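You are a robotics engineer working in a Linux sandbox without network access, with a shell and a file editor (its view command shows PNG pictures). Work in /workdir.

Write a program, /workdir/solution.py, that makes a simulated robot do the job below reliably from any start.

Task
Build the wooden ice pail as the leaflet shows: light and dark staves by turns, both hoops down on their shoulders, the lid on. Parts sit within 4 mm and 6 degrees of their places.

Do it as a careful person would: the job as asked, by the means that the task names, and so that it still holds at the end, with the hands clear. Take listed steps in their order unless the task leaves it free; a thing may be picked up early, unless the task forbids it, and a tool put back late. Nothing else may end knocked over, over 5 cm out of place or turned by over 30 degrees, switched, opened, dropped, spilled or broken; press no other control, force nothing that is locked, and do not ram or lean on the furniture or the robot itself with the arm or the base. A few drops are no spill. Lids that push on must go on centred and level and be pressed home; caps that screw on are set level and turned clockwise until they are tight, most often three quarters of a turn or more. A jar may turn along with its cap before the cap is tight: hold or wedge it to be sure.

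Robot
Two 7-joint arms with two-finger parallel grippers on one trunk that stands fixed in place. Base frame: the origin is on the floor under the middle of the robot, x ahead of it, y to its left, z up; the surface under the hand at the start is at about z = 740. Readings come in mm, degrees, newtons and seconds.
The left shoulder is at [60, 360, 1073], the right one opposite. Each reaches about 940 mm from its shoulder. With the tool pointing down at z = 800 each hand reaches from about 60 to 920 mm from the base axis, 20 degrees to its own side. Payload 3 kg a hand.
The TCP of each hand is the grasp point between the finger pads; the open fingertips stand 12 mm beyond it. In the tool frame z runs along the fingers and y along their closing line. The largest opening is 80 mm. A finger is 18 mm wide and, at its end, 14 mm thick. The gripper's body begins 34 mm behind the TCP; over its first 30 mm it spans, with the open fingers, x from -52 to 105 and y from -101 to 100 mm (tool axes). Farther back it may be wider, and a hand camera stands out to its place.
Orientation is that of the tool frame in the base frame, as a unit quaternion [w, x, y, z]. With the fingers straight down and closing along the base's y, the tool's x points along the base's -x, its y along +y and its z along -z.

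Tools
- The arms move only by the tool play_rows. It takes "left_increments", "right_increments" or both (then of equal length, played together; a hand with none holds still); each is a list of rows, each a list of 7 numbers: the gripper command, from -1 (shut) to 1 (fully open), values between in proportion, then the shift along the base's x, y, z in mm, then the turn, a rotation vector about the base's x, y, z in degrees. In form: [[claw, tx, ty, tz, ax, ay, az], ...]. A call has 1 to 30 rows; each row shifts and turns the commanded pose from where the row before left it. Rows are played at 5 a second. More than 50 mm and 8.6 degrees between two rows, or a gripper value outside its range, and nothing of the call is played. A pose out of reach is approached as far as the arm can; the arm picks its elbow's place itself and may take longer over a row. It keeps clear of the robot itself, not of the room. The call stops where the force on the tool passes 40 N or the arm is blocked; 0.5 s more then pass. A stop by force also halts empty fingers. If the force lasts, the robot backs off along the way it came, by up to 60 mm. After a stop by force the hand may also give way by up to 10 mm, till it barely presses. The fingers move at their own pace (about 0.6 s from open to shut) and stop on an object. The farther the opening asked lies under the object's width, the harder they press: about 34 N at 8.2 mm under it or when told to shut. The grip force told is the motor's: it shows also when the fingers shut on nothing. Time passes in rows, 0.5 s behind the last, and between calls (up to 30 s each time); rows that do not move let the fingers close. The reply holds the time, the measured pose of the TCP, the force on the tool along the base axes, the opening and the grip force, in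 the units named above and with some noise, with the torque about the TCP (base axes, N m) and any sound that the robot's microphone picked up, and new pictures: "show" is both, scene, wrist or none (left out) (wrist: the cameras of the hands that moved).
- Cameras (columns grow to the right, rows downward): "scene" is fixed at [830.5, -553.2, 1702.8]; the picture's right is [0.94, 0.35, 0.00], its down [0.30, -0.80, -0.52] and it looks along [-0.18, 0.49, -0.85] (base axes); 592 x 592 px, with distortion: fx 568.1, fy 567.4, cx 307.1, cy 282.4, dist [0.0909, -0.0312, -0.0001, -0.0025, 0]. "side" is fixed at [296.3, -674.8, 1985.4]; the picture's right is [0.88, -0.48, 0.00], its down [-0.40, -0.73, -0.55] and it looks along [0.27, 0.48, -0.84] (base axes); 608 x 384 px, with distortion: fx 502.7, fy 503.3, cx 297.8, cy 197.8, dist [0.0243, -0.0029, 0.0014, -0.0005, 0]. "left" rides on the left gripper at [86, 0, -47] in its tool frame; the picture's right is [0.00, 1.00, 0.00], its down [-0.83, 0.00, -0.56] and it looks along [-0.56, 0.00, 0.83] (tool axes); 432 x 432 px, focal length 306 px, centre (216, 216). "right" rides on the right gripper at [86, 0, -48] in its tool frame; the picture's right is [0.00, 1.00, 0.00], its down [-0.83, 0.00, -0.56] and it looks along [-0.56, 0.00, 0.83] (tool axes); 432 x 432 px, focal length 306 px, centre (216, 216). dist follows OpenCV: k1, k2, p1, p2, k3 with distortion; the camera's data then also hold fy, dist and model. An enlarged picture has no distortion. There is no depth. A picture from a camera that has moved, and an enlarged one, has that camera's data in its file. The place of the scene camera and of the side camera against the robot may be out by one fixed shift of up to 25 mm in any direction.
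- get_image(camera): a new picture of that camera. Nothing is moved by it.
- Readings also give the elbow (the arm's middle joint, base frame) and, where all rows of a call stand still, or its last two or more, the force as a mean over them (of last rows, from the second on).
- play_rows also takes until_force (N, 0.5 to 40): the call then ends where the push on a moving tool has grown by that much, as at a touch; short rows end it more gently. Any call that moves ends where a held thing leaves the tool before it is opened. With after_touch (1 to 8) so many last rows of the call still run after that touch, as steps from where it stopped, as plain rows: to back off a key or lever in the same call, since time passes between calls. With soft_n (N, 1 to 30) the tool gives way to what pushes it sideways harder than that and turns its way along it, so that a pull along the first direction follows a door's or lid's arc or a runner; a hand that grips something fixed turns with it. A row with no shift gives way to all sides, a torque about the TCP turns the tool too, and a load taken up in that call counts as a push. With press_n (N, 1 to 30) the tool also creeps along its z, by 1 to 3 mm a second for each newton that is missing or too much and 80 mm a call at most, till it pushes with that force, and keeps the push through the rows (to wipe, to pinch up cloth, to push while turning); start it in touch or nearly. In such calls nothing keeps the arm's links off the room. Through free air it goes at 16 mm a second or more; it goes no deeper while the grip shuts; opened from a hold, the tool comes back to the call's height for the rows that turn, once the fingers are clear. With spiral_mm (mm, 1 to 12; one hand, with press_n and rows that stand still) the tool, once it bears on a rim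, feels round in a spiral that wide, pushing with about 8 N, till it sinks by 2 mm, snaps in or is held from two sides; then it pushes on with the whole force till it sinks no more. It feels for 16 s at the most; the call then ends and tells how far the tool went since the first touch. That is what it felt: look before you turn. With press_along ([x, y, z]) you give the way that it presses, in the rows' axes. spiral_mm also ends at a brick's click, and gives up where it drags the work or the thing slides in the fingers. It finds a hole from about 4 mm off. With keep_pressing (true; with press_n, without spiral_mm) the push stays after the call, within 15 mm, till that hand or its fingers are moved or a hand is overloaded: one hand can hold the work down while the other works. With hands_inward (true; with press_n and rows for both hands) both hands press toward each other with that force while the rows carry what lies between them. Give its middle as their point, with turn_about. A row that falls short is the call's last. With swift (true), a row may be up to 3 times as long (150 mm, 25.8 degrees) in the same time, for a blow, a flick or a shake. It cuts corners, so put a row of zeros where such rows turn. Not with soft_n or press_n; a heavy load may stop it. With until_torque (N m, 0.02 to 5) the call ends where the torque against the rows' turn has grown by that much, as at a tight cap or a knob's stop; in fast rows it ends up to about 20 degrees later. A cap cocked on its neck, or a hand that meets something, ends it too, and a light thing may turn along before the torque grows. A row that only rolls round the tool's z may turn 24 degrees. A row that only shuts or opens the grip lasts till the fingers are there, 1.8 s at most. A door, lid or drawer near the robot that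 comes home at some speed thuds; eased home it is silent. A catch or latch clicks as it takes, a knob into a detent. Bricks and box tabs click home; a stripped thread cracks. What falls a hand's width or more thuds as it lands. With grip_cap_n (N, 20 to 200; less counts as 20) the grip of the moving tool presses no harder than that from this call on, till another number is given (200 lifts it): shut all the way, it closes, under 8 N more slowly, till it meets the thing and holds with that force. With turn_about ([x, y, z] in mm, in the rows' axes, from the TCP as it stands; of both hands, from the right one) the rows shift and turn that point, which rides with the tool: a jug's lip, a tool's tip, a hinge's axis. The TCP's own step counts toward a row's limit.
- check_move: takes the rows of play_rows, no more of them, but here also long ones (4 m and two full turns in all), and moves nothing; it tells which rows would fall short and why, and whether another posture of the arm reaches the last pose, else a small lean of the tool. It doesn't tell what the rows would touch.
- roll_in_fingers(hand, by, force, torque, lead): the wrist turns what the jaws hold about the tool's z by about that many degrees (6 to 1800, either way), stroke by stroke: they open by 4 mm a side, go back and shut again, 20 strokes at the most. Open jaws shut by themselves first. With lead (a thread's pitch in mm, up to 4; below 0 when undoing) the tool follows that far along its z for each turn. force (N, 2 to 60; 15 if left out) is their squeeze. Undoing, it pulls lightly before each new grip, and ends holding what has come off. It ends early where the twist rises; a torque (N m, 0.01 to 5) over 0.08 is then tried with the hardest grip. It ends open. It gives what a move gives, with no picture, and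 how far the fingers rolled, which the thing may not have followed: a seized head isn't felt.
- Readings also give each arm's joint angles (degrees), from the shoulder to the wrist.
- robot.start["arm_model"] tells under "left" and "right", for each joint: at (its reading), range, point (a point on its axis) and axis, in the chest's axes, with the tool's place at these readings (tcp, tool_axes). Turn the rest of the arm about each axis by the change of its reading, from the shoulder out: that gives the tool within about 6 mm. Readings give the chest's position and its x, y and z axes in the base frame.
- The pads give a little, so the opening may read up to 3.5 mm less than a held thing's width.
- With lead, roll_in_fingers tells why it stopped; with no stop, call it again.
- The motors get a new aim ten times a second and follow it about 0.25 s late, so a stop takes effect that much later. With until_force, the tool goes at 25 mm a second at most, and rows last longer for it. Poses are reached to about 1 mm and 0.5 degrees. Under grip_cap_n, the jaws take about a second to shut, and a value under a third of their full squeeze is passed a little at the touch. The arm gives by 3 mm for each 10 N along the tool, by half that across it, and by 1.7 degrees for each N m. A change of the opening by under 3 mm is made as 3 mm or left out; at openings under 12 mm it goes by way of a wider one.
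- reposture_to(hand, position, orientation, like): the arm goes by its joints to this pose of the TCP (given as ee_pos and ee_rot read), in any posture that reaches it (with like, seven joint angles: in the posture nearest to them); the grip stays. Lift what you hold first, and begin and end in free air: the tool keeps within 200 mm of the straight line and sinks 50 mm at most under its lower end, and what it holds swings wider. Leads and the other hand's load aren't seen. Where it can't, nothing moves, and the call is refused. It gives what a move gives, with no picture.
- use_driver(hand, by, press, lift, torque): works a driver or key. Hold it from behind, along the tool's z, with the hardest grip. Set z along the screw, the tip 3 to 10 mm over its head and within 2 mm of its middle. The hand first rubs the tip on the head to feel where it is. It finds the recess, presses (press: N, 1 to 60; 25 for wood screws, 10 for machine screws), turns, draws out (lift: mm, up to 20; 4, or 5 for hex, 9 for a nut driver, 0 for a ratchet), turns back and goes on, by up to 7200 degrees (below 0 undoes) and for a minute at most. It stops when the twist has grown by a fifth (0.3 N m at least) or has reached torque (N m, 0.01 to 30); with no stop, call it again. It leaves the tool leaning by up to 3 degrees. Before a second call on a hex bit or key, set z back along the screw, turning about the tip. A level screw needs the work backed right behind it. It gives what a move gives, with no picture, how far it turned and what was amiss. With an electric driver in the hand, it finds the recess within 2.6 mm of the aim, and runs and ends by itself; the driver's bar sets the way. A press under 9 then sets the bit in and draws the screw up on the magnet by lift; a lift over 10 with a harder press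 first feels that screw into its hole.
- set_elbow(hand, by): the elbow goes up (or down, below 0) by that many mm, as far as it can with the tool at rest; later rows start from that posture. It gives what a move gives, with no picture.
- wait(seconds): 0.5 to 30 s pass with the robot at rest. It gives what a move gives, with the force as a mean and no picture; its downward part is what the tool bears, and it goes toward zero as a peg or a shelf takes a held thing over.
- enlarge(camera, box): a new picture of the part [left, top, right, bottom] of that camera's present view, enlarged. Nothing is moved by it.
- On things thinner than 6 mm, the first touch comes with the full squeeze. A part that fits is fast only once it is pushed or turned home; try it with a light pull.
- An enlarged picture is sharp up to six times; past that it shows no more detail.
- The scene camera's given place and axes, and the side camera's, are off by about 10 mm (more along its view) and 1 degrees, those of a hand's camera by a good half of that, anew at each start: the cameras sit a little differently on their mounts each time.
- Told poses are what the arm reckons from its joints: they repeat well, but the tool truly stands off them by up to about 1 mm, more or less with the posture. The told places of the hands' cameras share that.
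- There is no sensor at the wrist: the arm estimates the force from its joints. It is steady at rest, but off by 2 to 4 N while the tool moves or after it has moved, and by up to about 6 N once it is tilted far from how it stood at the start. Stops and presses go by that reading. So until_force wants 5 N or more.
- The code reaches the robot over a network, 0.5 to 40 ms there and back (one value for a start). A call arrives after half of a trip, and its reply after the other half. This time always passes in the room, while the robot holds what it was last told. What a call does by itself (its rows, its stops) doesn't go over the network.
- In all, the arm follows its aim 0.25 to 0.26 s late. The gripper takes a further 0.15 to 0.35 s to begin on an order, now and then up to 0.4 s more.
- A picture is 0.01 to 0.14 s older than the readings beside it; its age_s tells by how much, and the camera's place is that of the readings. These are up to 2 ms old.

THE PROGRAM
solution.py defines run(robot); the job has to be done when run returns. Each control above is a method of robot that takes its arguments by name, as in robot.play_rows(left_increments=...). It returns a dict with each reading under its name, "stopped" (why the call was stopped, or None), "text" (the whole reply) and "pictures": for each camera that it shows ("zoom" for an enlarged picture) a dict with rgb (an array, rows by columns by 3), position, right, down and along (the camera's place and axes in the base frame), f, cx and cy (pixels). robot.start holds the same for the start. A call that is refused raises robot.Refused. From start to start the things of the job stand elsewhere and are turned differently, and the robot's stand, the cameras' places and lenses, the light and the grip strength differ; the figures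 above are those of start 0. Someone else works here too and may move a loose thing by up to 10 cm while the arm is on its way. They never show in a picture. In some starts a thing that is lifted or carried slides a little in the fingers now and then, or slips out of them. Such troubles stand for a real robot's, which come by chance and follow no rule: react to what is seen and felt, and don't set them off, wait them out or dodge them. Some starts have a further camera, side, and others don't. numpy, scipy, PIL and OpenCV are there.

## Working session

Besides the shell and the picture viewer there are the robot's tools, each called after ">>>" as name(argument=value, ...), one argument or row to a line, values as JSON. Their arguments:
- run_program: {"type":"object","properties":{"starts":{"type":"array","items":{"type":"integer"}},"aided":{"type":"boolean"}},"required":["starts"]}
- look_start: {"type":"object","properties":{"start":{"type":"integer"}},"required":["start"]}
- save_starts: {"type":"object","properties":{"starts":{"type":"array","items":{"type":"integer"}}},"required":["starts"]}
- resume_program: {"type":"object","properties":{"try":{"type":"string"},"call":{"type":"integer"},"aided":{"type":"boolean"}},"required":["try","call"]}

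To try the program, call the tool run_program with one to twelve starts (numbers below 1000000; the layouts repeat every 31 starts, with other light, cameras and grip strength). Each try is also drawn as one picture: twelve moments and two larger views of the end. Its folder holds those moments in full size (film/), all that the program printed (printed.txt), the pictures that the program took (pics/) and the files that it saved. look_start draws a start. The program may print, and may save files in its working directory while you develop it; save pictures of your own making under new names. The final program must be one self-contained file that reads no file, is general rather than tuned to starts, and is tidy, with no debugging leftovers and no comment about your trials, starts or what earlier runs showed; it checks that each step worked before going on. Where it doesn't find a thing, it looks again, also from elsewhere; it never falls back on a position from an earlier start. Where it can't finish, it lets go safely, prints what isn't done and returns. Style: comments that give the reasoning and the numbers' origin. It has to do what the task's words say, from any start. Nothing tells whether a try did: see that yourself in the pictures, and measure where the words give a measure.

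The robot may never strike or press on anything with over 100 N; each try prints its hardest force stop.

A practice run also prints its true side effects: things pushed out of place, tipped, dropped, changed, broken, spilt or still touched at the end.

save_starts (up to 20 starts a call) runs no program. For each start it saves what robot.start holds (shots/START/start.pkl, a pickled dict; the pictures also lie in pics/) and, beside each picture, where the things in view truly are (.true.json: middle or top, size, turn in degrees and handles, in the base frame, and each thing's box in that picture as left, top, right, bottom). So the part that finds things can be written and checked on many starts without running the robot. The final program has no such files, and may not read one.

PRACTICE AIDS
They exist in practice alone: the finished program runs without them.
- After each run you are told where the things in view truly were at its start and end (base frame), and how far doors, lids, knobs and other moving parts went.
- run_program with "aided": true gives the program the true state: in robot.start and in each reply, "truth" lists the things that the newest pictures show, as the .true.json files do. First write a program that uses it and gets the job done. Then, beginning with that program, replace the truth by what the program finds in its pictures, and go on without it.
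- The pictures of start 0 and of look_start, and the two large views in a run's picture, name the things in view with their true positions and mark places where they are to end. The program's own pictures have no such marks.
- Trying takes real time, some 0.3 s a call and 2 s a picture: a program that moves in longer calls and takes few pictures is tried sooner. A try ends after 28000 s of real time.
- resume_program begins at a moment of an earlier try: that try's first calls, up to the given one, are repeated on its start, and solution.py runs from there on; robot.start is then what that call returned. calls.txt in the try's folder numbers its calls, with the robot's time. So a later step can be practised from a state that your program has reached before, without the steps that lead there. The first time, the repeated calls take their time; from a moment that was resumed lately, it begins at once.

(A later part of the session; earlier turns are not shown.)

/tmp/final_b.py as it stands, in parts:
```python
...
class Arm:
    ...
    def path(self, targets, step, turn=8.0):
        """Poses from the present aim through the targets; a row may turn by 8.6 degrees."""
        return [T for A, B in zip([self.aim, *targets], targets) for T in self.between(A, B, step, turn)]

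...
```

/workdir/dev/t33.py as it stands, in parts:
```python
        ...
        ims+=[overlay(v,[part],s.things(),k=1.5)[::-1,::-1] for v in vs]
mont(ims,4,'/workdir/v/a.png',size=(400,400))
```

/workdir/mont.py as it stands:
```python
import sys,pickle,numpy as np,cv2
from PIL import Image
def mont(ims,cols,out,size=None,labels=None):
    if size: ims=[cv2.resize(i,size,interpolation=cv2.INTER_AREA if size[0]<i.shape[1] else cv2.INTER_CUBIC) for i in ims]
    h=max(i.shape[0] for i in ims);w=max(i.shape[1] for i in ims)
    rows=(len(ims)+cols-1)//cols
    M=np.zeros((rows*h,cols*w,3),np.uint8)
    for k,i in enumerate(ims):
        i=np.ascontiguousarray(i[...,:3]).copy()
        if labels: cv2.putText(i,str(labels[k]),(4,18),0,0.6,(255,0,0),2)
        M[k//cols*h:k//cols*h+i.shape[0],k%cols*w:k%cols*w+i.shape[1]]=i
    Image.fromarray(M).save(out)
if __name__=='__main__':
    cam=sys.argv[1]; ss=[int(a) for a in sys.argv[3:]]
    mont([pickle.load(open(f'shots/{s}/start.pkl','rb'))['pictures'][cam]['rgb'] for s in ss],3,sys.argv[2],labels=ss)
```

>>> run_program(
  starts=[120,121,122,123,124,125,126,127,128,129,130,131],
)

```text
start 120: the program ran to its end; ended at 915 s after 574 calls; force stops 0; side effects: none; picture: runs/051_start120/film.png
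truly, at the start (base frame, mm): pail foot middle [787.0, 72.0, 764.0], turned -22.0 degrees; light stave middle [625.0, 177.0, 804.0], turned -90.0 degrees; dark stave middle [624.0, -33.0, 804.0], turned -90.0 degrees; light stave middle [625.0, 260.0, 804.0], turned -90.0 degrees; dark stave middle [624.0, -116.0, 804.0], turned -90.0 degrees; light stave middle [625.0, 343.0, 804.0], turned -90.0 degrees; dark stave middle [624.0, -199.0, 804.0], turned -90.0 degrees; light stave middle [625.0, 426.0, 804.0], turned -90.0 degrees; dark stave middle [624.0, -282.0, 804.0], turned -90.0 degrees; black hoop middle [793.0, 468.0, 757.0], turned 44.0 degrees; brass hoop middle [806.0, -302.0, 755.0], turned -13.0 degrees; steel liner middle [816.0, 259.0, 801.0], turned 91.0 degrees; drain plate middle [718.0, -93.0, 793.0], turned -90.0 degrees; pail lid middle [847.0, -100.0, 770.0], turned -7.0 degrees
truly, at the end (base frame, mm): pail foot middle [708.0, 54.0, 764.0], turned -14.0 degrees; light stave middle [658.0, 25.0, 814.0], turned -59.0 degrees; dark stave middle [652.0, 69.0, 814.0], turned -105.0 degrees; light stave middle [679.0, 104.0, 814.0], turned -150.0 degrees; dark stave middle [693.0, -2.0, 814.0], turned -14.0 degrees; light stave middle [738.0, 4.0, 814.0], turned 30.0 degrees; dark stave middle [723.0, 110.0, 814.0], turned 166.0 degrees; light stave middle [758.0, 84.0, 814.0], turned 121.0 degrees; dark stave middle [765.0, 40.0, 814.0], turned 75.0 degrees; black hoop middle [708.0, 54.0, 811.0], turned -60.0 degrees; brass hoop middle [709.0, 53.0, 851.0], turned 121.0 degrees; steel liner middle [709.0, 55.0, 831.0], turned 94.0 degrees; drain plate middle [709.0, 55.0, 827.0], turned -97.0 degrees; pail lid middle [708.0, 55.0, 897.0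], turned -6.0 degrees; door lever middle [389.0, 722.0, 1021.0], turned to -0.0 degrees (shut 0.0, open 40.0)
truly, parts that move: door lever turns from 0 (shut) to 40 (open) degrees: -0 at the start, -0 to -0 on the way, -0 at the end
Setback: the left arm was stopped on its way: stopped in row 9 (left hand): the held thing left the tool; the commanded pose is now the measured one.
The pail is built.

start 121: the program ran to its end; ended at 923 s after 572 calls; force stops 0; side effects: none; picture: runs/051_start121/film.png
truly, at the start (base frame, mm): pail foot middle [820.0, -28.0, 764.0], turned -90.0 degrees; light stave middle [675.0, 77.0, 804.0], turned -90.0 degrees; dark stave middle [674.0, -133.0, 804.0], turned -90.0 degrees; light stave middle [675.0, 160.0, 804.0], turned -90.0 degrees; dark stave middle [674.0, -216.0, 804.0], turned -90.0 degrees; light stave middle [675.0, 243.0, 804.0], turned -90.0 degrees; dark stave middle [674.0, -299.0, 804.0], turned -90.0 degrees; light stave middle [675.0, 326.0, 804.0], turned -90.0 degrees; dark stave middle [674.0, -382.0, 804.0], turned -90.0 degrees; black hoop middle [812.0, 335.0, 757.0], turned 28.0 degrees; brass hoop middle [814.0, -388.0, 755.0], turned 77.0 degrees; steel liner middle [870.0, 132.0, 801.0], turned -90.0 degrees; drain plate middle [644.0, -21.0, 793.0], turned 92.0 degrees; pail lid middle [834.0, -215.0, 770.0], turned 170.0 degrees; door lever middle [439.0, 622.0, 1021.0], turned to -0.0 degrees (shut 0.0, open 40.0); grey work board middle [790.0, -28.0, 750.0], turned -90.0 degrees
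truly, at the end (base frame, mm): pail foot middle [725.0, -28.0, 764.0], turned -77.0 degrees; light stave middle [668.0, -41.0, 814.0], turned -78.0 degrees; dark stave middle [676.0, 3.0, 814.0], turned -123.0 degrees; light stave middle [713.0, 29.0, 814.0], turned -168.0 degrees; dark stave middle [694.0, -77.0, 814.0], turned -32.0 degrees; light stave middle [738.0, -84.0, 814.0], turned 13.0 degrees; dark stave middle [775.0, -59.0, 814.0], turned 58.0 degrees; light stave middle [782.0, -15.0, 814.0], turned 103.0 degrees; dark stave middle [757.0, 21.0, 814.0], turned 148.0 degrees; black hoop middle [726.0, -28.0, 811.0], turned -78.0 degrees; brass hoop middle [725.0, -28.0, 851.0], turned 103.0 degrees; steel liner middle [726.0, -28.0, 831.0], turned -98.0 degrees; drain plate middle [726.0, -27.0, 827.0], turned 42.0 degrees; pail lid middle [726.0, -28.0, 897.0], turned 155.0 degrees; door lever middle [439.0, 622.0, 1021.0], turned to -0.0 degrees (shut 0.0, open 40.0)
truly, parts that move: door lever turns from 0 (shut) to 40 (open) degrees: -0 at the start, -0 to -0 on the way, -0 at the end
The pail is built.

start 122: the program ran to its end; ended at 1510 s after 860 calls; force stops 0; side effects: none; picture: runs/051_start122/film.png
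truly, at the start (base frame, mm): pail foot middle [773.0, -28.0, 764.0], turned -90.0 degrees; light stave middle [628.0, 78.0, 804.0], turned -90.0 degrees; dark stave middle [627.0, -132.0, 804.0], turned -90.0 degrees; light stave middle [629.0, 161.0, 804.0], turned -90.0 degrees; dark stave middle [627.0, -215.0, 804.0], turned -90.0 degrees; light stave middle [629.0, 244.0, 804.0], turned -90.0 degrees; dark stave middle [626.0, -298.0, 804.0], turned -90.0 degrees; light stave middle [629.0, 327.0, 804.0], turned -90.0 degrees; dark stave middle [626.0, -381.0, 804.0], turned -90.0 degrees; black hoop middle [813.0, 323.0, 757.0], turned -70.0 degrees; brass hoop middle [791.0, -390.0, 755.0], turned 111.0 degrees; steel liner middle [824.0, 132.0, 801.0], turned -90.0 degrees; drain plate middle [713.0, -222.0, 793.0], turned -104.0 degrees; pail lid middle [845.0, -187.0, 770.0], turned -90.0 degrees; grey work board middle [743.0, -28.0, 750.0], turned -90.0 degrees; door lever middle [389.0, 622.0, 1021.0], turned to -0.0 degrees (shut 0.0, open 40.0)
truly, at the end (base frame, mm): pail foot middle [722.0, -27.0, 764.0], turned -76.0 degrees; light stave middle [665.0, -41.0, 814.0], turned -76.0 degrees; dark stave middle [672.0, 3.0, 814.0], turned -121.0 degrees; light stave middle [708.0, 29.0, 814.0], turned -166.0 degrees; dark stave middle [692.0, -77.0, 814.0], turned -31.0 degrees; light stave middle [736.0, -84.0, 814.0], turned 14.0 degrees; dark stave middle [752.0, 23.0, 814.0], turned 149.0 degrees; light stave middle [779.0, -12.0, 814.0], turned 104.0 degrees; dark stave middle [773.0, -57.0, 814.0], turned 59.0 degrees; black hoop middle [722.0, -27.0, 811.0], turned 104.0 degrees; brass hoop middle [722.0, -27.0, 851.0], turned 104.0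 degrees; steel liner middle [723.0, -26.0, 831.0], turned -66.0 degrees; drain plate middle [722.0, -26.0, 827.0], turned -95.0 degrees; pail lid middle [723.0, -27.0, 897.0], turned -78.0 degrees; door lever middle [389.0, 622.0, 1021.0], turned to -0.0 degrees (shut 0.0, open 40.0)
truly, parts that move: door lever turns from 0 (shut) to 40 (open) degrees: -0 at the start, -0 to -0 on the way, -0 at the end
Setback: the left arm was stopped on its way: stopped in row 8 (left hand): the held thing left the tool; the commanded pose is now the measured one.
Setback: the right arm was stopped on its way: stopped in row 5 (right hand): the held thing left the tool; the commanded pose is now the measured one.
Setback: the fingers missed the dark stave.
Setback: the fingers missed the dark stave.
Setback: the fingers missed the dark stave.
Setback: the brass hoop did not come up: stopped in row 6 (right hand): the held thing left the tool; the commanded pose is now the measured one.
The pail is built.

start 123: the program ran to its end; ended at 867 s after 544 calls; force stops 0; side effects: none; picture: runs/051_start123/film.png
truly, at the start (base frame, mm): pail foot middle [812.0, 26.0, 764.0], turned -88.0 degrees; light stave middle [664.0, 127.0, 804.0], turned -88.0 degrees; dark stave middle [670.0, -82.0, 804.0], turned -88.0 degrees; light stave middle [662.0, 210.0, 804.0], turned -88.0 degrees; dark stave middle [672.0, -165.0, 804.0], turned -88.0 degrees; light stave middle [660.0, 293.0, 804.0], turned -88.0 degrees; dark stave middle [674.0, -248.0, 804.0], turned -88.0 degrees; light stave middle [657.0, 376.0, 804.0], turned -88.0 degrees; dark stave middle [677.0, -331.0, 804.0], turned -88.0 degrees; black hoop middle [840.0, 403.0, 757.0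], turned 6.0 degrees; brass hoop middle [843.0, -350.0, 755.0], turned 74.0 degrees; steel liner middle [846.0, 191.0, 801.0], turned 8.0 degrees; drain plate middle [765.0, -140.0, 793.0], turned -88.0 degrees; pail lid middle [907.0, -178.0, 770.0], turned 5.0 degrees; grey work board middle [782.0, 26.0, 750.0], turned -88.0 degrees
truly, at the end (base frame, mm): pail foot middle [725.0, 24.0, 764.0], turned -61.0 degrees; light stave middle [674.0, -4.0, 814.0], turned -61.0 degrees; dark stave middle [669.0, 41.0, 814.0], turned -107.0 degrees; light stave middle [697.0, 75.0, 814.0], turned -151.0 degrees; dark stave middle [708.0, -32.0, 814.0], turned -16.0 degrees; light stave middle [776.0, 52.0, 814.0], turned 119.0 degrees; dark stave middle [781.0, 7.0, 814.0], turned 73.0 degrees; light stave middle [753.0, -27.0, 814.0], turned 29.0 degrees; dark stave middle [741.0, 80.0, 814.0], turned 163.0 degrees; black hoop middle [725.0, 24.0, 811.0], turned -61.0 degrees; brass hoop middle [725.0, 24.0, 851.0], turned 119.0 degrees; steel liner middle [725.0, 24.0, 831.0], turned 12.0 degrees; drain plate middle [725.0, 23.0, 827.0], turned -81.0 degrees; pail lid middle [725.0, 23.0, 897.0], turned 5.0 degrees
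Setback: a light stave may have come off the pail.
The pail is built.

start 124: the program ran to its end; ended at 989 s after 616 calls; force stops 0; side effects: none; picture: runs/051_start124/film.png
truly, at the start (base frame, mm): pail foot middle [770.0, -28.0, 764.0], turned -90.0 degrees; light stave middle [625.0, 77.0, 804.0], turned -90.0 degrees; dark stave middle [624.0, -133.0, 804.0], turned -90.0 degrees; light stave middle [625.0, 160.0, 804.0], turned -90.0 degrees; dark stave middle [624.0, -216.0, 804.0], turned -90.0 degrees; light stave middle [625.0, 243.0, 804.0], turned -90.0 degrees; dark stave middle [624.0, -299.0, 804.0], turned -90.0 degrees; light stave middle [625.0, 326.0, 804.0], turned -90.0 degrees; dark stave middle [624.0, -382.0, 804.0], turned -90.0 degrees; black hoop middle [794.0, 369.0, 757.0], turned 37.0 degrees; brass hoop middle [754.0, -393.0, 755.0], turned 165.0 degrees; steel liner middle [779.0, 141.0, 801.0], turned 82.0 degrees; drain plate middle [718.0, -193.0, 793.0], turned -90.0 degrees; pail lid middle [836.0, -210.0, 770.0], turned -177.0 degrees; grey work board middle [740.0, -28.0, 750.0], turned -90.0 degrees; door lever middle [389.0, 622.0, 1021.0], turned to -0.0 degrees (shut 0.0, open 40.0)
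truly, at the end (base frame, mm): pail foot middle [723.0, -27.0, 764.0], turned -77.0 degrees; light stave middle [666.0, -40.0, 814.0], turned -77.0 degrees; dark stave middle [674.0, 4.0, 814.0], turned -122.0 degrees; light stave middle [710.0, 30.0, 814.0], turned -167.0 degrees; dark stave middle [692.0, -77.0, 814.0], turned -32.0 degrees; light stave middle [737.0, -84.0, 814.0], turned 13.0 degrees; dark stave middle [773.0, -58.0, 814.0], turned 58.0 degrees; light stave middle [780.0, -14.0, 814.0], turned 103.0 degrees; dark stave middle [754.0, 23.0, 814.0], turned 148.0 degrees; black hoop middle [724.0, -27.0, 811.0], turned 14.0 degrees; brass hoop middle [724.0, -27.0, 851.0], turned -167.0 degrees; steel liner middle [724.0, -26.0, 831.0], turned 75.0 degrees; drain plate middle [725.0, -27.0, 827.0], turned -75.0 degrees; pail lid middle [724.0, -27.0, 897.0], turned -164.0 degrees; door lever middle [389.0, 622.0, 1021.0], turned to -0.0 degrees (shut 0.0, open 40.0)
truly, parts that move: door lever turns from 0 (shut) to 40 (open) degrees: -0 at the start, -0 to -0 on the way, -0 at the end
Setback: the left arm was stopped on its way: stopped in row 7 (left hand): the held thing left the tool; the commanded pose is now the measured one.
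The pail is built.

start 125: the program ran to its end; ended at 1538 s after 906 calls; force stops 0; side effects: none; picture: runs/051_start125/film.png
truly, at the start (base frame, mm): pail foot middle [770.0, 72.0, 764.0], turned -90.0 degrees; light stave middle [625.0, 177.0, 804.0], turned -90.0 degrees; dark stave middle [624.0, -33.0, 804.0], turned -90.0 degrees; light stave middle [625.0, 260.0, 804.0], turned -90.0 degrees; dark stave middle [624.0, -116.0, 804.0], turned -90.0 degrees; light stave middle [625.0, 343.0, 804.0], turned -90.0 degrees; dark stave middle [624.0, -199.0, 804.0], turned -90.0 degrees; light stave middle [625.0, 426.0, 804.0], turned -90.0 degrees; dark stave middle [624.0, -282.0, 804.0], turned -90.0 degrees; black hoop middle [796.0, 465.0, 757.0], turned -99.0 degrees; brass hoop middle [760.0, -290.0, 755.0], turned -175.0 degrees; steel liner middle [820.0, 232.0, 801.0], turned -90.0 degrees; drain plate middle [718.0, -93.0, 793.0], turned -90.0 degrees; pail lid middle [842.0, -86.0, 770.0], turned -90.0 degrees; grey work board middle [740.0, 72.0, 750.0], turned -90.0 degrees
truly, at the end (base frame, mm): pail foot middle [711.0, 51.0, 764.0], turned -61.0 degrees; light stave middle [660.0, 23.0, 814.0], turned -61.0 degrees; dark stave middle [655.0, 67.0, 814.0], turned -106.0 degrees; light stave middle [739.0, 0.0, 814.0], turned 29.0 degrees; dark stave middle [695.0, -5.0, 814.0], turned -16.0 degrees; light stave middle [683.0, 102.0, 814.0], turned -151.0 degrees; dark stave middle [767.0, 35.0, 814.0], turned 74.0 degrees; light stave middle [762.0, 79.0, 814.0], turned 119.0 degrees; dark stave middle [727.0, 107.0, 814.0], turned 164.0 degrees; black hoop middle [711.0, 50.0, 811.0], turned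 119.0 degrees; brass hoop middle [711.0, 51.0, 851.0], turned 119.0 degrees; steel liner middle [712.0, 51.0, 831.0], turned -95.0 degrees; drain plate middle [712.0, 51.0, 827.0], turned -97.0 degrees; pail lid middle [711.0, 51.0, 897.0], turned -90.0 degrees; door lever middle [389.0, 722.0, 1021.0], turned to -0.0 degrees (shut 0.0, open 40.0)
truly, parts that move: door lever turns from 0 (shut) to 40 (open) degrees: -0 at the start, -0 to -0 on the way, -0 at the end
Setback: the left arm was stopped on its way: stopped in row 11 (left hand): the held thing left the tool; the commanded pose is now the measured one.
Setback: the fingers missed the light stave.
Setback: the fingers missed the light stave.
Setback: the fingers missed the light stave.
Setback: the fingers missed the light stave.
Setback: the fingers missed the light stave.
Setback: the fingers missed the light stave.
Setback: the left arm was stopped on its way: stopped in row 9 (left hand): the held thing left the tool; the commanded pose is now the measured one.
The pail is built.

start 126: the program ran to its end; ended at 1104 s after 657 calls; force stops 0; side effects: none; picture: runs/051_start126/film.png
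truly, at the start (base frame, mm): pail foot middle [761.0, -19.0, 764.0], turned -91.0 degrees; light stave middle [618.0, 89.0, 804.0], turned -91.0 degrees; dark stave middle [613.0, -121.0, 804.0], turned -91.0 degrees; light stave middle [619.0, 172.0, 804.0], turned -91.0 degrees; dark stave middle [612.0, -204.0, 804.0], turned -91.0 degrees; light stave middle [621.0, 255.0, 804.0], turned -91.0 degrees; dark stave middle [610.0, -287.0, 804.0], turned -91.0 degrees; light stave middle [623.0, 338.0, 804.0], turned -91.0 degrees; dark stave middle [608.0, -370.0, 804.0], turned -91.0 degrees; black hoop middle [781.0, 334.0, 757.0], turned -64.0 degrees; brass hoop middle [767.0, -401.0, 755.0], turned 116.0 degrees; steel liner middle [860.0, 143.0, 801.0], turned -98.0 degrees; drain plate middle [705.0, -183.0, 793.0], turned -91.0 degrees; pail lid middle [830.0, -178.0, 770.0], turned -91.0 degrees; door lever middle [389.0, 622.0, 1021.0], turned to -0.0 degrees (shut 0.0, open 40.0); grey work board middle [731.0, -18.0, 750.0], turned -91.0 degrees
truly, at the end (base frame, mm): pail foot middle [721.0, -17.0, 764.0], turned -77.0 degrees; light stave middle [664.0, -29.0, 814.0], turned -78.0 degrees; dark stave middle [672.0, 15.0, 814.0], turned -123.0 degrees; light stave middle [709.0, 40.0, 814.0], turned -168.0 degrees; dark stave middle [690.0, -66.0, 814.0], turned -33.0 degrees; light stave middle [733.0, -74.0, 814.0], turned 13.0 degrees; dark stave middle [770.0, -48.0, 814.0], turned 57.0 degrees; light stave middle [778.0, -4.0, 814.0], turned 102.0 degrees; dark stave middle [752.0, 32.0, 814.0], turned 148.0 degrees; black hoop middle [721.0, -18.0, 811.0], turned -78.0 degrees; brass hoop middle [721.0, -16.0, 851.0], turned 103.0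 degrees; steel liner middle [722.0, -16.0, 831.0], turned -117.0 degrees; drain plate middle [721.0, -16.0, 827.0], turned -100.0 degrees; pail lid middle [722.0, -17.0, 897.0], turned -78.0 degrees; door lever middle [389.0, 622.0, 1021.0], turned to -0.0 degrees (shut 0.0, open 40.0)
truly, parts that move: door lever turns from 0 (shut) to 40 (open) degrees: -0 at the start, -0 to -0 on the way, -0 at the end
Setback: the left arm was stopped on its way: stopped in row 8 (left hand): the held thing left the tool; the commanded pose is now the measured one.
Setback: the left arm was stopped on its way: stopped in row 5 (left hand): the held thing left the tool; the commanded pose is now the measured one.
Setback: the liner is not where it was.
The pail is built.

start 127: the program ran to its end; ended at 874 s after 552 calls; force stops 0; side effects: none; picture: runs/051_start127/film.png
truly, at the start (base frame, mm): pail foot middle [765.0, 1.0, 764.0], turned -92.0 degrees; light stave middle [623.0, 112.0, 804.0], turned -92.0 degrees; dark stave middle [616.0, -98.0, 804.0], turned -92.0 degrees; light stave middle [626.0, 194.0, 804.0], turned -92.0 degrees; dark stave middle [612.0, -181.0, 804.0], turned -92.0 degrees; light stave middle [629.0, 277.0, 804.0], turned -92.0 degrees; dark stave middle [609.0, -264.0, 804.0], turned -92.0 degrees; light stave middle [632.0, 360.0, 804.0], turned -92.0 degrees; dark stave middle [606.0, -347.0, 804.0], turned -92.0 degrees; black hoop middle [766.0, 353.0, 757.0], turned -44.0 degrees; brass hoop middle [759.0, -310.0, 755.0], turned -16.0 degrees; steel liner middle [821.0, 159.0, 801.0], turned -92.0 degrees; drain plate middle [707.0, -162.0, 793.0], turned -92.0 degrees; pail lid middle [831.0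, -159.0, 770.0], turned -92.0 degrees; grey work board middle [735.0, 2.0, 750.0], turned -92.0 degrees
truly, at the end (base frame, mm): pail foot middle [725.0, -7.0, 764.0], turned -73.0 degrees; light stave middle [670.0, -23.0, 814.0], turned -73.0 degrees; dark stave middle [674.0, 22.0, 814.0], turned -118.0 degrees; light stave middle [709.0, 49.0, 814.0], turned -163.0 degrees; dark stave middle [698.0, -58.0, 814.0], turned -28.0 degrees; light stave middle [782.0, 10.0, 814.0], turned 107.0 degrees; dark stave middle [777.0, -34.0, 814.0], turned 61.0 degrees; light stave middle [742.0, -62.0, 814.0], turned 17.0 degrees; dark stave middle [753.0, 44.0, 814.0], turned 151.0 degrees; black hoop middle [726.0, -6.0, 811.0], turned 17.0 degrees; brass hoop middle [725.0, -7.0, 851.0], turned 17.0 degrees; steel liner middle [725.0, -6.0, 831.0], turned -77.0 degrees; drain plate middle [726.0, -6.0, 827.0], turned -77.0 degrees; pail lid middle [726.0, -6.0, 897.0], turned -107.0 degrees; door lever middle [389.0, 622.0, 1021.0], turned to -0.0 degrees (shut 0.0, open 40.0)
truly, parts that move: door lever turns from 0 (shut) to 40 (open) degrees: -0 at the start, -0 to -0 on the way, -0 at the end
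Setback: the liner is not where it was.
The pail is built.

start 128: the program ran to its end; ended at 850 s after 547 calls; force stops 0; side effects: none; picture: runs/051_start128/film.png
truly, at the start (base frame, mm): pail foot middle [765.0, -86.0, 764.0], turned -93.0 degrees; light stave middle [624.0, 25.0, 804.0], turned -93.0 degrees; dark stave middle [615.0, -184.0, 804.0], turned -93.0 degrees; light stave middle [628.0, 108.0, 804.0], turned -93.0 degrees; dark stave middle [611.0, -267.0, 804.0], turned -93.0 degrees; light stave middle [632.0, 191.0, 804.0], turned -93.0 degrees; dark stave middle [607.0, -350.0, 804.0], turned -93.0 degrees; light stave middle [636.0, 274.0, 804.0], turned -93.0 degrees; dark stave middle [603.0, -433.0, 804.0], turned -93.0 degrees; black hoop middle [774.0, 280.0, 757.0], turned -111.0 degrees; brass hoop middle [791.0, -426.0, 755.0], turned -103.0 degrees; steel liner middle [776.0, 91.0, 801.0], turned 178.0 degrees; drain plate middle [705.0, -249.0, 793.0], turned -93.0 degrees; pail lid middle [829.0, -248.0, 770.0], turned -93.0 degrees; grey work board middle [735.0, -85.0, 750.0], turned -93.0 degrees
truly, at the end (base frame, mm): pail foot middle [685.0, -83.0, 764.0], turned -84.0 degrees; light stave middle [627.0, -89.0, 814.0], turned -84.0 degrees; dark stave middle [640.0, -46.0, 814.0], turned -129.0 degrees; light stave middle [679.0, -25.0, 814.0], turned -174.0 degrees; dark stave middle [649.0, -129.0, 814.0], turned -39.0 degrees; light stave middle [692.0, -142.0, 814.0], turned 6.0 degrees; dark stave middle [722.0, -38.0, 814.0], turned 141.0 degrees; light stave middle [743.0, -78.0, 814.0], turned 96.0 degrees; dark stave middle [731.0, -121.0, 814.0], turned 51.0 degrees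; black hoop middle [685.0, -84.0, 811.0], turned 96.0 degrees; brass hoop middle [685.0, -83.0, 851.0], turned -84.0 degrees; steel liner middle [686.0, -83.0, 831.0], turned 176.0 degrees; drain plate middle [685.0, -83.0, 827.0], turned -88.0 degrees; pail lid middle [685.0, -83.0, 897.0], turned -82.0 degrees; door lever middle [389.0, 572.0, 1021.0], turned to -0.0 degrees (shut 0.0, open 40.0)
truly, parts that move: door lever turns from 0 (shut) to 40 (open) degrees: -0 at the start, -0 to -0 on the way, -0 at the end
The pail is built.

start 129: the program ran to its end; ended at 873 s after 547 calls; force stops 0; side effects: none; picture: runs/051_start129/film.png
truly, at the start (base frame, mm): pail foot middle [767.0, -71.0, 764.0], turned -91.0 degrees; light stave middle [623.0, 35.0, 804.0], turned -91.0 degrees; dark stave middle [621.0, -175.0, 804.0], turned -91.0 degrees; light stave middle [623.0, 118.0, 804.0], turned -91.0 degrees; dark stave middle [620.0, -258.0, 804.0], turned -91.0 degrees; light stave middle [624.0, 201.0, 804.0], turned -91.0 degrees; dark stave middle [619.0, -341.0, 804.0], turned -91.0 degrees; light stave middle [625.0, 284.0, 804.0], turned -91.0 degrees; dark stave middle [619.0, -424.0, 804.0], turned -91.0 degrees; black hoop middle [811.0, 268.0, 757.0], turned 90.0 degrees; brass hoop middle [789.0, -424.0, 755.0], turned -148.0 degrees; steel liner middle [826.0, 103.0, 801.0], turned 17.0 degrees; drain plate middle [714.0, -236.0, 793.0], turned -91.0 degrees; pail lid middle [838.0, -230.0, 770.0], turned -91.0 degrees; grey work board middle [737.0, -71.0, 750.0], turned -91.0 degrees; door lever middle [389.0, 572.0, 1021.0], turned to -0.0 degrees (shut 0.0, open 40.0)
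truly, at the end (base frame, mm): pail foot middle [694.0, -70.0, 764.0], turned -82.0 degrees; light stave middle [636.0, -78.0, 814.0], turned -82.0 degrees; dark stave middle [647.0, -35.0, 814.0], turned -127.0 degrees; light stave middle [686.0, -13.0, 814.0], turned -172.0 degrees; dark stave middle [659.0, -117.0, 814.0], turned -37.0 degrees; light stave middle [702.0, -128.0, 814.0], turned 8.0 degrees; dark stave middle [729.0, -24.0, 814.0], turned 144.0 degrees; light stave middle [752.0, -62.0, 814.0], turned 99.0 degrees; dark stave middle [741.0, -105.0, 814.0], turned 53.0 degrees; black hoop middle [694.0, -71.0, 811.0], turned -82.0 degrees; brass hoop middle [694.0, -71.0, 851.0], turned 98.0 degrees; steel liner middle [694.0, -70.0, 831.0], turned 30.0 degrees; drain plate middle [694.0, -69.0, 827.0], turned -86.0 degrees; pail lid middle [694.0, -71.0, 897.0], turned -86.0 degrees; door lever middle [389.0, 572.0, 1021.0], turned to -0.0 degrees (shut 0.0, open 40.0)
truly, parts that move: door lever turns from 0 (shut) to 40 (open) degrees: -0 at the start, -0 to -0 on the way, -0 at the end
The pail is built.

start 130: the program ran to its end; ended at 1158 s after 682 calls; force stops 0; side effects: none; picture: runs/051_start130/film.png
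truly, at the start (base frame, mm): pail foot middle [808.0, -78.0, 764.0], turned -90.0 degrees; light stave middle [663.0, 27.0, 804.0], turned -90.0 degrees; dark stave middle [662.0, -183.0, 804.0], turned -90.0 degrees; light stave middle [663.0, 110.0, 804.0], turned -90.0 degrees; dark stave middle [662.0, -266.0, 804.0], turned -90.0 degrees; light stave middle [663.0, 193.0, 804.0], turned -90.0 degrees; dark stave middle [662.0, -349.0, 804.0], turned -90.0 degrees; light stave middle [663.0, 276.0, 804.0], turned -90.0 degrees; dark stave middle [661.0, -432.0, 804.0], turned -90.0 degrees; black hoop middle [842.0, 318.0, 757.0], turned -141.0 degrees; brass hoop middle [818.0, -412.0, 755.0], turned 137.0 degrees; steel liner middle [858.0, 82.0, 801.0], turned -90.0 degrees; drain plate middle [755.0, -243.0, 793.0], turned -90.0 degrees; pail lid middle [879.0, -236.0, 770.0], turned -90.0 degrees; door lever middle [439.0, 572.0, 1021.0], turned to -0.0 degrees (shut 0.0, open 40.0)
truly, at the end (base frame, mm): pail foot middle [710.0, -66.0, 764.0], turned -81.0 degrees; light stave middle [652.0, -75.0, 814.0], turned -81.0 degrees; dark stave middle [663.0, -32.0, 814.0], turned -126.0 degrees; light stave middle [701.0, -9.0, 814.0], turned -171.0 degrees; dark stave middle [676.0, -114.0, 814.0], turned -35.0 degrees; light stave middle [767.0, -57.0, 814.0], turned 99.0 degrees; dark stave middle [744.0, -19.0, 814.0], turned 144.0 degrees; light stave middle [720.0, -124.0, 814.0], turned 9.0 degrees; dark stave middle [757.0, -100.0, 814.0], turned 55.0 degrees; black hoop middle [710.0, -67.0, 811.0], turned 99.0 degrees; brass hoop middle [709.0, -66.0, 851.0], turned -80.0 degrees; steel liner middle [710.0, -66.0, 831.0], turned -73.0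 degrees; drain plate middle [710.0, -66.0, 827.0], turned -82.0 degrees; pail lid middle [711.0, -67.0, 897.0], turned -84.0 degrees; door lever middle [439.0, 572.0, 1021.0], turned to -0.0 degrees (shut 0.0, open 40.0)
truly, parts that move: door lever turns from 0 (shut) to 40 (open) degrees: -0 at the start, -0 to -0 on the way, -0 at the end; door turns from 0 (shut) to 100 (open) degrees: 0 at the start, 0 to 0 on the way, 0 at the end
Setback: the left arm was stopped on its way: stopped in row 5 (left hand): the held thing left the tool; the commanded pose is now the measured one.
Setback: the left arm was stopped on its way: stopped in row 10 (left hand): the held thing left the tool; the commanded pose is now the measured one.
Setback: the brass hoop is not where it was.
The pail is built.

start 131: the program ran to its end; ended at 857 s after 546 calls; force stops 0; side effects: none; picture: runs/051_start131/film.png
truly, at the start (base frame, mm): pail foot middle [762.0, -74.0, 764.0], turned -89.0 degrees; light stave middle [614.0, 28.0, 804.0], turned -89.0 degrees; dark stave middle [619.0, -182.0, 804.0], turned -89.0 degrees; light stave middle [612.0, 111.0, 804.0], turned -89.0 degrees; dark stave middle [621.0, -265.0, 804.0], turned -89.0 degrees; light stave middle [611.0, 194.0, 804.0], turned -89.0 degrees; dark stave middle [622.0, -348.0, 804.0], turned -89.0 degrees; light stave middle [609.0, 277.0, 804.0], turned -89.0 degrees; dark stave middle [624.0, -431.0, 804.0], turned -89.0 degrees; black hoop middle [755.0, 300.0, 757.0], turned -114.0 degrees; brass hoop middle [756.0, -449.0, 755.0], turned 11.0 degrees; steel liner middle [790.0, 103.0, 801.0], turned -98.0 degrees; drain plate middle [714.0, -240.0, 793.0],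 turned -89.0 degrees; pail lid middle [837.0, -230.0, 770.0], turned -89.0 degrees; door lever middle [389.0, 572.0, 1021.0], turned to -0.0 degrees (shut 0.0, open 40.0); grey work board middle [732.0, -74.0, 750.0], turned -89.0 degrees
truly, at the end (base frame, mm): pail foot middle [691.0, -76.0, 764.0], turned -80.0 degrees; light stave middle [634.0, -86.0, 814.0], turned -80.0 degrees; dark stave middle [643.0, -42.0, 814.0], turned -125.0 degrees; light stave middle [681.0, -18.0, 814.0], turned -170.0 degrees; dark stave middle [658.0, -123.0, 814.0], turned -35.0 degrees; light stave middle [701.0, -133.0, 814.0], turned 10.0 degrees; dark stave middle [724.0, -28.0, 814.0], turned 145.0 degrees; light stave middle [748.0, -66.0, 814.0], turned 100.0 degrees; dark stave middle [739.0, -109.0, 814.0], turned 55.0 degrees; black hoop middle [691.0, -76.0, 811.0], turned 100.0 degrees; brass hoop middle [691.0, -76.0, 851.0], turned -80.0 degrees; steel liner middle [691.0, -75.0, 831.0], turned -79.0 degrees; drain plate middle [692.0, -76.0, 827.0], turned -88.0 degrees; pail lid middle [691.0, -75.0, 897.0], turned -77.0 degrees; door lever middle [389.0, 572.0, 1021.0], turned to -0.0 degrees (shut 0.0, open 40.0)
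truly, parts that move: door lever turns from 0 (shut) to 40 (open) degrees: -0 at the start, -0 to -0 on the way, -0 at the end
The pail is built.
```

```bash
cd /workdir; md5sum solution.py /tmp/final_b.py; ls runs/051_start125 runs/051_start125/film; ls runs/051_start125/pics | wc -l; head -c 600 runs/051_start125/printed.txt; sed -n 1,5p runs/051_start125/calls.txt; cat > dev/chk.py <<'E'
import numpy as np
# foot x y yaw | 8 staves (light, dark by turns) x y yaw | black, brass x y yaw | liner, drain, lid x y
D={
120:"708 54 -14|658 25 -59 652 69 -105 679 104 -150 693 -2 -14 738 4 30 723 110 166 758 84 121 765 40 75|708 54 -60 709 53 121|709 55 709 55 708 55",
121:"725 -28 -77|668 -41 -78 676 3 -123 713 29 -168 694 -77 -32 738 -84 13 775 -59 58 782 -15 103 757 21 148|726 -28 -78 725 -28 103|726 -28 726 -27 726 -28",
122:"722 -27 -76|665 -41 -76 672 3 -121 708 29 -166 692 -77 -31 736 -84 14 752 23 149 779 -12 104 773 -57 59|722 -27 104 722 -27 104|723 -26 722 -26 723 -27",
123:"725 24 -61|674 -4 -61 669 41 -107 697 75 -151 708 -32 -16 776 52 119 781 7 73 753 -27 29 741 80 163|725 24 -61 725 24 119|725 24 725 23 725 23",
124:"723 -27 -77|666 -40 -77 674 4 -122 710 30 -167 692 -77 -32 737 -84 13 773 -58 58 780 -14 103 754 23 148|724 -27 14 724 -27 -167|724 -26 725 -27 724 -27",
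125:"711 51 -61|660 23 -61 655 67 -106 739 0 29 695 -5 -16 683 102 -151 767 35 74 762 79 119 727 107 164|711 50 119 711 51 119|712 51 712 51 711 51",
126:"721 -17 -77|664 -29 -78 672 15 -123 709 40 -168 690 -66 -33 733 -74 13 770 -48 57 778 -4 102 752 32 148|721 -18 -78 721 -16 103|722 -16 721 -16 722 -17",
127:"725 -7 -73|670 -23 -73 674 22 -118 709 49 -163 698 -58 -28 782 10 107 777 -34 61 742 -62 17 753 44 151|726 -6 17 725 -7 17|725 -6 726 -6 726 -6",
128:"685 -83 -84|627 -89 -84 640 -46 -129 679 -25 -174 649 -129 -39 692 -142 6 722 -38 141 743 -78 96 731 -121 51|685 -84 96 685 -83 -84|686 -83 685 -83 685 -83",
129:"694 -70 -82|636 -78 -82 647 -35 -127 686 -13 -172 659 -117 -37 702 -128 8 729 -24 144 752 -62 99 741 -105 53|694 -71 -82 694 -71 98|694 -70 694 -69 694 -71",
130:"710 -66 -81|652 -75 -81 663 -32 -126 701 -9 -171 676 -114 -35 767 -57 99 744 -19 144 720 -124 9 757 -100 55|710 -67 99 709 -66 -80|710 -66 710 -66 711 -67",
131:"691 -76 -80|634 -86 -80 643 -42 -125 681 -18 -170 658 -123 -35 701 -133 10 724 -28 145 748 -66 100 739 -109 55|691 -76 100 691 -76 -80|691 -75 692 -76 691 -75"}
w=lambda a,p:(a+p/2)%p-p/2
for n,s in D.items():
    f,st,h,r=[np.array(x.split(),float) for x in s.split('|')]; st=st.reshape(8,3); h=h.reshape(2,3); r=r.reshape(3,2)
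    k=np.round((np.degrees(np.arctan2(*(st[:,1::-1]-f[1::-1]).T))-f[2])/45).astype(int)%8; a=np.radians(f[2]+45*k)
    off=np.hypot(*(st[:,:2]-f[:2]-58.4*np.c_[np.cos(a),np.sin(a)]).T)
    alt=len(set(k))==8 and len(set(k[::2]%2))==1 and len(set(k[1::2]%2))==1
    print(n,'by turns',alt,'mm %.1f'%max(off.max(),np.hypot(*(np.r_[h[:,:2],r]-f[:2]).T).max()),'deg %.0f'%max(abs(w(np.r_[st[:,2],h[:,2]]-f[2],45))),'lugs over light',bool(abs(w(h[:,2]-st[0,2],90)).max()<3),'aligned',bool(abs(w(h[0,2]-h[1,2],180))<3))
E
python dev/chk.py
```

```text
90a4665d91e2dba2149a9ea4220d1d34  solution.py
90a4665d91e2dba2149a9ea4220d1d34  /tmp/final_b.py
runs/051_start125:
calls.txt
film
film.png
pics
printed.txt
solution.py

runs/051_start125/film:
00_0s.png
01_39s.png
02_102s.png
03_144s.png
04_205s.png
05_363s.png
06_500s.png
07_803s.png
08_939s.png
09_1101s.png
10_1359s.png
11_1538s.png
386
Setback: the left arm was stopped on its way: stopped in row 11 (left hand): the held thing left the tool; the commanded pose is now the measured one.
Setback: the fingers missed the light stave.
Setback: the fingers missed the light stave.
Setback: the fingers missed the light stave.
Setback: the fingers missed the light stave.
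Setback: the fingers missed the light stave.
Setback: the fingers missed the light stave.
Setback: the left arm was stopped on its way: stopped in row 9 (left hand): the held thing left the tool; the commanded pose is now the measured one.
The pail is built.
1 0.0 s get_image
2 0.1 s get_image
3 2.9 s reposture_to
4 4.2 s play_rows
5 5.2 s wait
120 by turns True mm 1.4 deg 1 lugs over light True aligned True
121 by turns True mm 1.4 deg 1 lugs over light True aligned True
122 by turns True mm 1.4 deg 0 lugs over light True aligned True
123 by turns True mm 1.0 deg 1 lugs over light True aligned True
124 by turns True mm 2.0 deg 1 lugs over light True aligned True
125 by turns True mm 1.0 deg 0 lugs over light True aligned True
126 by turns True mm 1.4 deg 1 lugs over light True aligned True
127 by turns True mm 1.7 deg 1 lugs over light True aligned True
128 by turns True mm 1.4 deg 0 lugs over light True aligned True
129 by turns True mm 1.0 deg 1 lugs over light True aligned True
130 by turns True mm 1.4 deg 1 lugs over light True aligned True
131 by turns True mm 1.0 deg 0 lugs over light True aligned True
```

View /workdir/runs/051_start125/film.png

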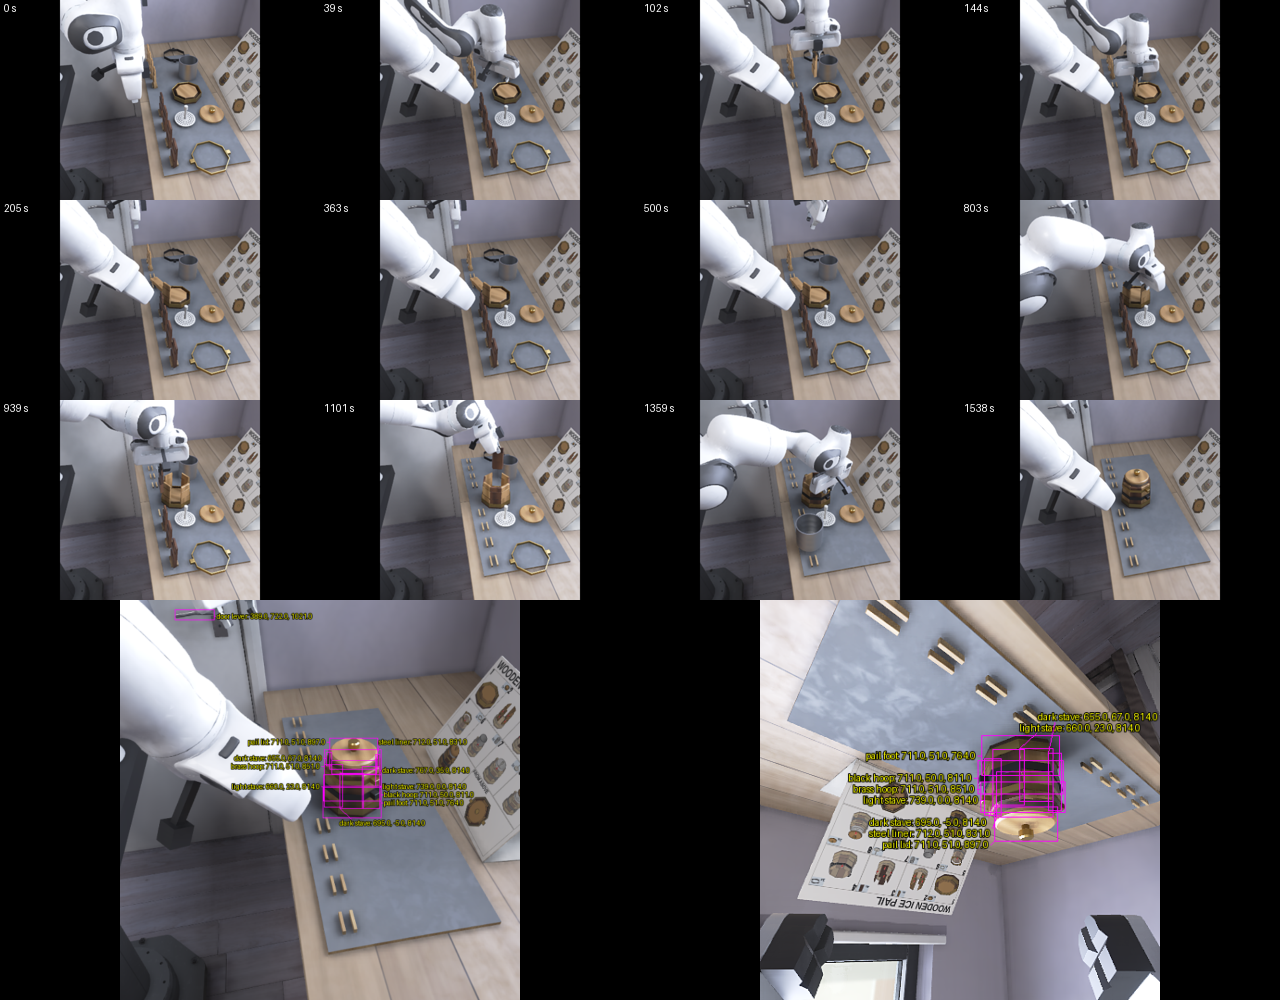

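```bash
cd /workdir && awk '$2>165 && $2<330' runs/051_start125/calls.txt | awk '{printf "%s:%s:%s ", $1,$2,$4}'; echo; python - <<'E'
import glob
for n in (125,122):
    C=[l.split() for l in open(f'runs/051_start{n}/calls.txt')]
    P=[c for c in C if c[3] in('get_image','enlarge')]; F=sorted(glob.glob(f'runs/051_start{n}/pics/*.png'))
    print(n,len(P),len(F),F[0],F[-1])
    print(' '.join(f"{f.split('/')[-1][:-4]}@{c[1]}" for c,f in zip(P,F[len(F)-len(P):]) if 'zoom' in f and float(c[1])>150 and float(c[1])<(800 if n==125 else 1100)))
E
```

```text
102:165.3:play_rows 103:167.8:reposture_to 104:169.5:play_rows 105:170.5:wait 106:170.5:enlarge 107:170.7:enlarge 108:171.5:check_move 109:174.8:play_rows 110:176.3:play_rows 111:177.3:wait 112:177.4:enlarge 113:178.9:play_rows 114:181.4:play_rows 115:182.4:wait 116:182.4:enlarge 117:184.6:play_rows 118:185.7:play_rows 119:187.4:play_rows 120:189.7:play_rows 121:192.2:play_rows 122:193.0:play_rows 123:194.1:play_rows 124:195.6:play_rows 125:196.7:play_rows 126:198.0:play_rows 127:200.6:reposture_to 128:202.1:play_rows 129:205.2:play_rows 130:206.3:wait 131:206.3:get_image 132:208.4:play_rows 133:209.4:wait 134:209.4:get_image 135:210.3:play_rows 136:213.7:reposture_to 137:216.8:play_rows 138:217.8:wait 139:217.8:get_image 140:220.0:play_rows 141:221.0:wait 142:221.0:get_image 143:222.0:wait 144:222.0:get_image 145:223.0:play_rows 146:226.3:reposture_to 147:227.4:wait 148:227.4:get_image 149:257.4:check_move 150:260.7:play_rows 151:261.8:play_rows 152:262.8:wait 153:262.8:enlarge 154:264.6:play_rows 155:269.5:play_rows 156:270.5:wait 157:270.5:get_image 158:272.6:play_rows 159:273.3:play_rows 160:275.5:play_rows 161:277.1:play_rows 162:278.7:play_rows 163:280.2:play_rows 164:285.1:play_rows 165:285.8:play_rows 166:287.1:play_rows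 167:289.6:reposture_to 168:290.5:play_rows 169:293.6:play_rows 170:294.6:wait 171:294.6:get_image 172:296.7:play_rows 173:297.8:wait 174:297.8:get_image 175:301.1:reposture_to 176:304.2:play_rows 177:305.2:wait 178:305.2:get_image 179:307.3:play_rows 180:308.3:wait 181:308.3:get_image 182:309.4:wait 183:309.4:get_image 184:312.7:reposture_to 185:313.7:wait 186:313.7:get_image 187:325.5:check_move 188:328.8:play_rows 189:329.9:play_rows 
125 189 193 runs/051_start125/pics/000_left.png runs/051_start125/pics/966_zoom.png
128_zoom@170.5 129_zoom@170.7 135_zoom@177.4 140_zoom@182.4 181_zoom@262.8 223_zoom@330.9 264_zoom@398.4 305_zoom@465.9 346_zoom@534.1 386_zoom@602.7 426_zoom@690.0 444_zoom@719.0 448_zoom@725.6 463_zoom@749.2 464_zoom@749.2 478_zoom@773.5 482_zoom@778.6 490_zoom@789.9
122 177 181 runs/051_start122/pics/000_left.png runs/051_start122/pics/921_zoom.png
128_zoom@169.8 129_zoom@170.0 135_zoom@176.5 139_zoom@181.7 148_zoom@193.7 166_zoom@218.0 167_zoom@218.4 173_zoom@224.8 177_zoom@229.9 219_zoom@310.0 223_zoom@315.2 232_zoom@327.8 249_zoom@353.6 250_zoom@354.0 256_zoom@362.5 260_zoom@367.7 269_zoom@382.1 286_zoom@408.3 287_zoom@408.7 292_zoom@416.1 296_zoom@421.2 305_zoom@432.6 322_zoom@457.9 323_zoom@458.4 328_zoom@465.9 333_zoom@471.0 341_zoom@483.3 358_zoom@508.6 359_zoom@509.1 364_zoom@518.9 369_zoom@524.0 409_zoom@606.5 413_zoom@614.4 451_zoom@690.5 455_zoom@698.5 492_zoom@774.3 496_zoom@782.2 532_zoom@862.9 536_zoom@870.7 551_zoom@892.3 554_zoom@899.6 570_zoom@923.1 571_zoom@923.2 585_zoom@949.4 589_zoom@954.7 597_zoom@969.6 613_zoom@995.3 614_zoom@995.9 620_zoom@1006.1 624_zoom@1011.3 632_zoom@1026.4 648_zoom@1053.6 649_zoom@1054.3 655_zoom@1062.2 659_zoom@1069.5 668_zoom@1081.4
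```

```bash
cd /workdir && python - <<'E'
import glob,sys; sys.path.insert(0,'/workdir')
from mont import *
def near(n,k):
    F=sorted(glob.glob(f'runs/051_start{n}/pics/*.png')); i=[j for j,f in enumerate(F) if f.split('/')[-1].startswith(f'{k:03d}_')][0]; return F[i:i+2]
fs=near(125,181)+near(125,223)+near(125,386)+near(125,426)+near(122,409)+near(122,532)
mont([np.array(Image.open(f).convert('RGB'))[::-1,::-1] for f in fs],4,'/workdir/v/a.png',size=(400,400),labels=[f.split('start')[1].replace('/pics/',' ')[:-4] for f in fs])
E
```

```text
(no output)
```

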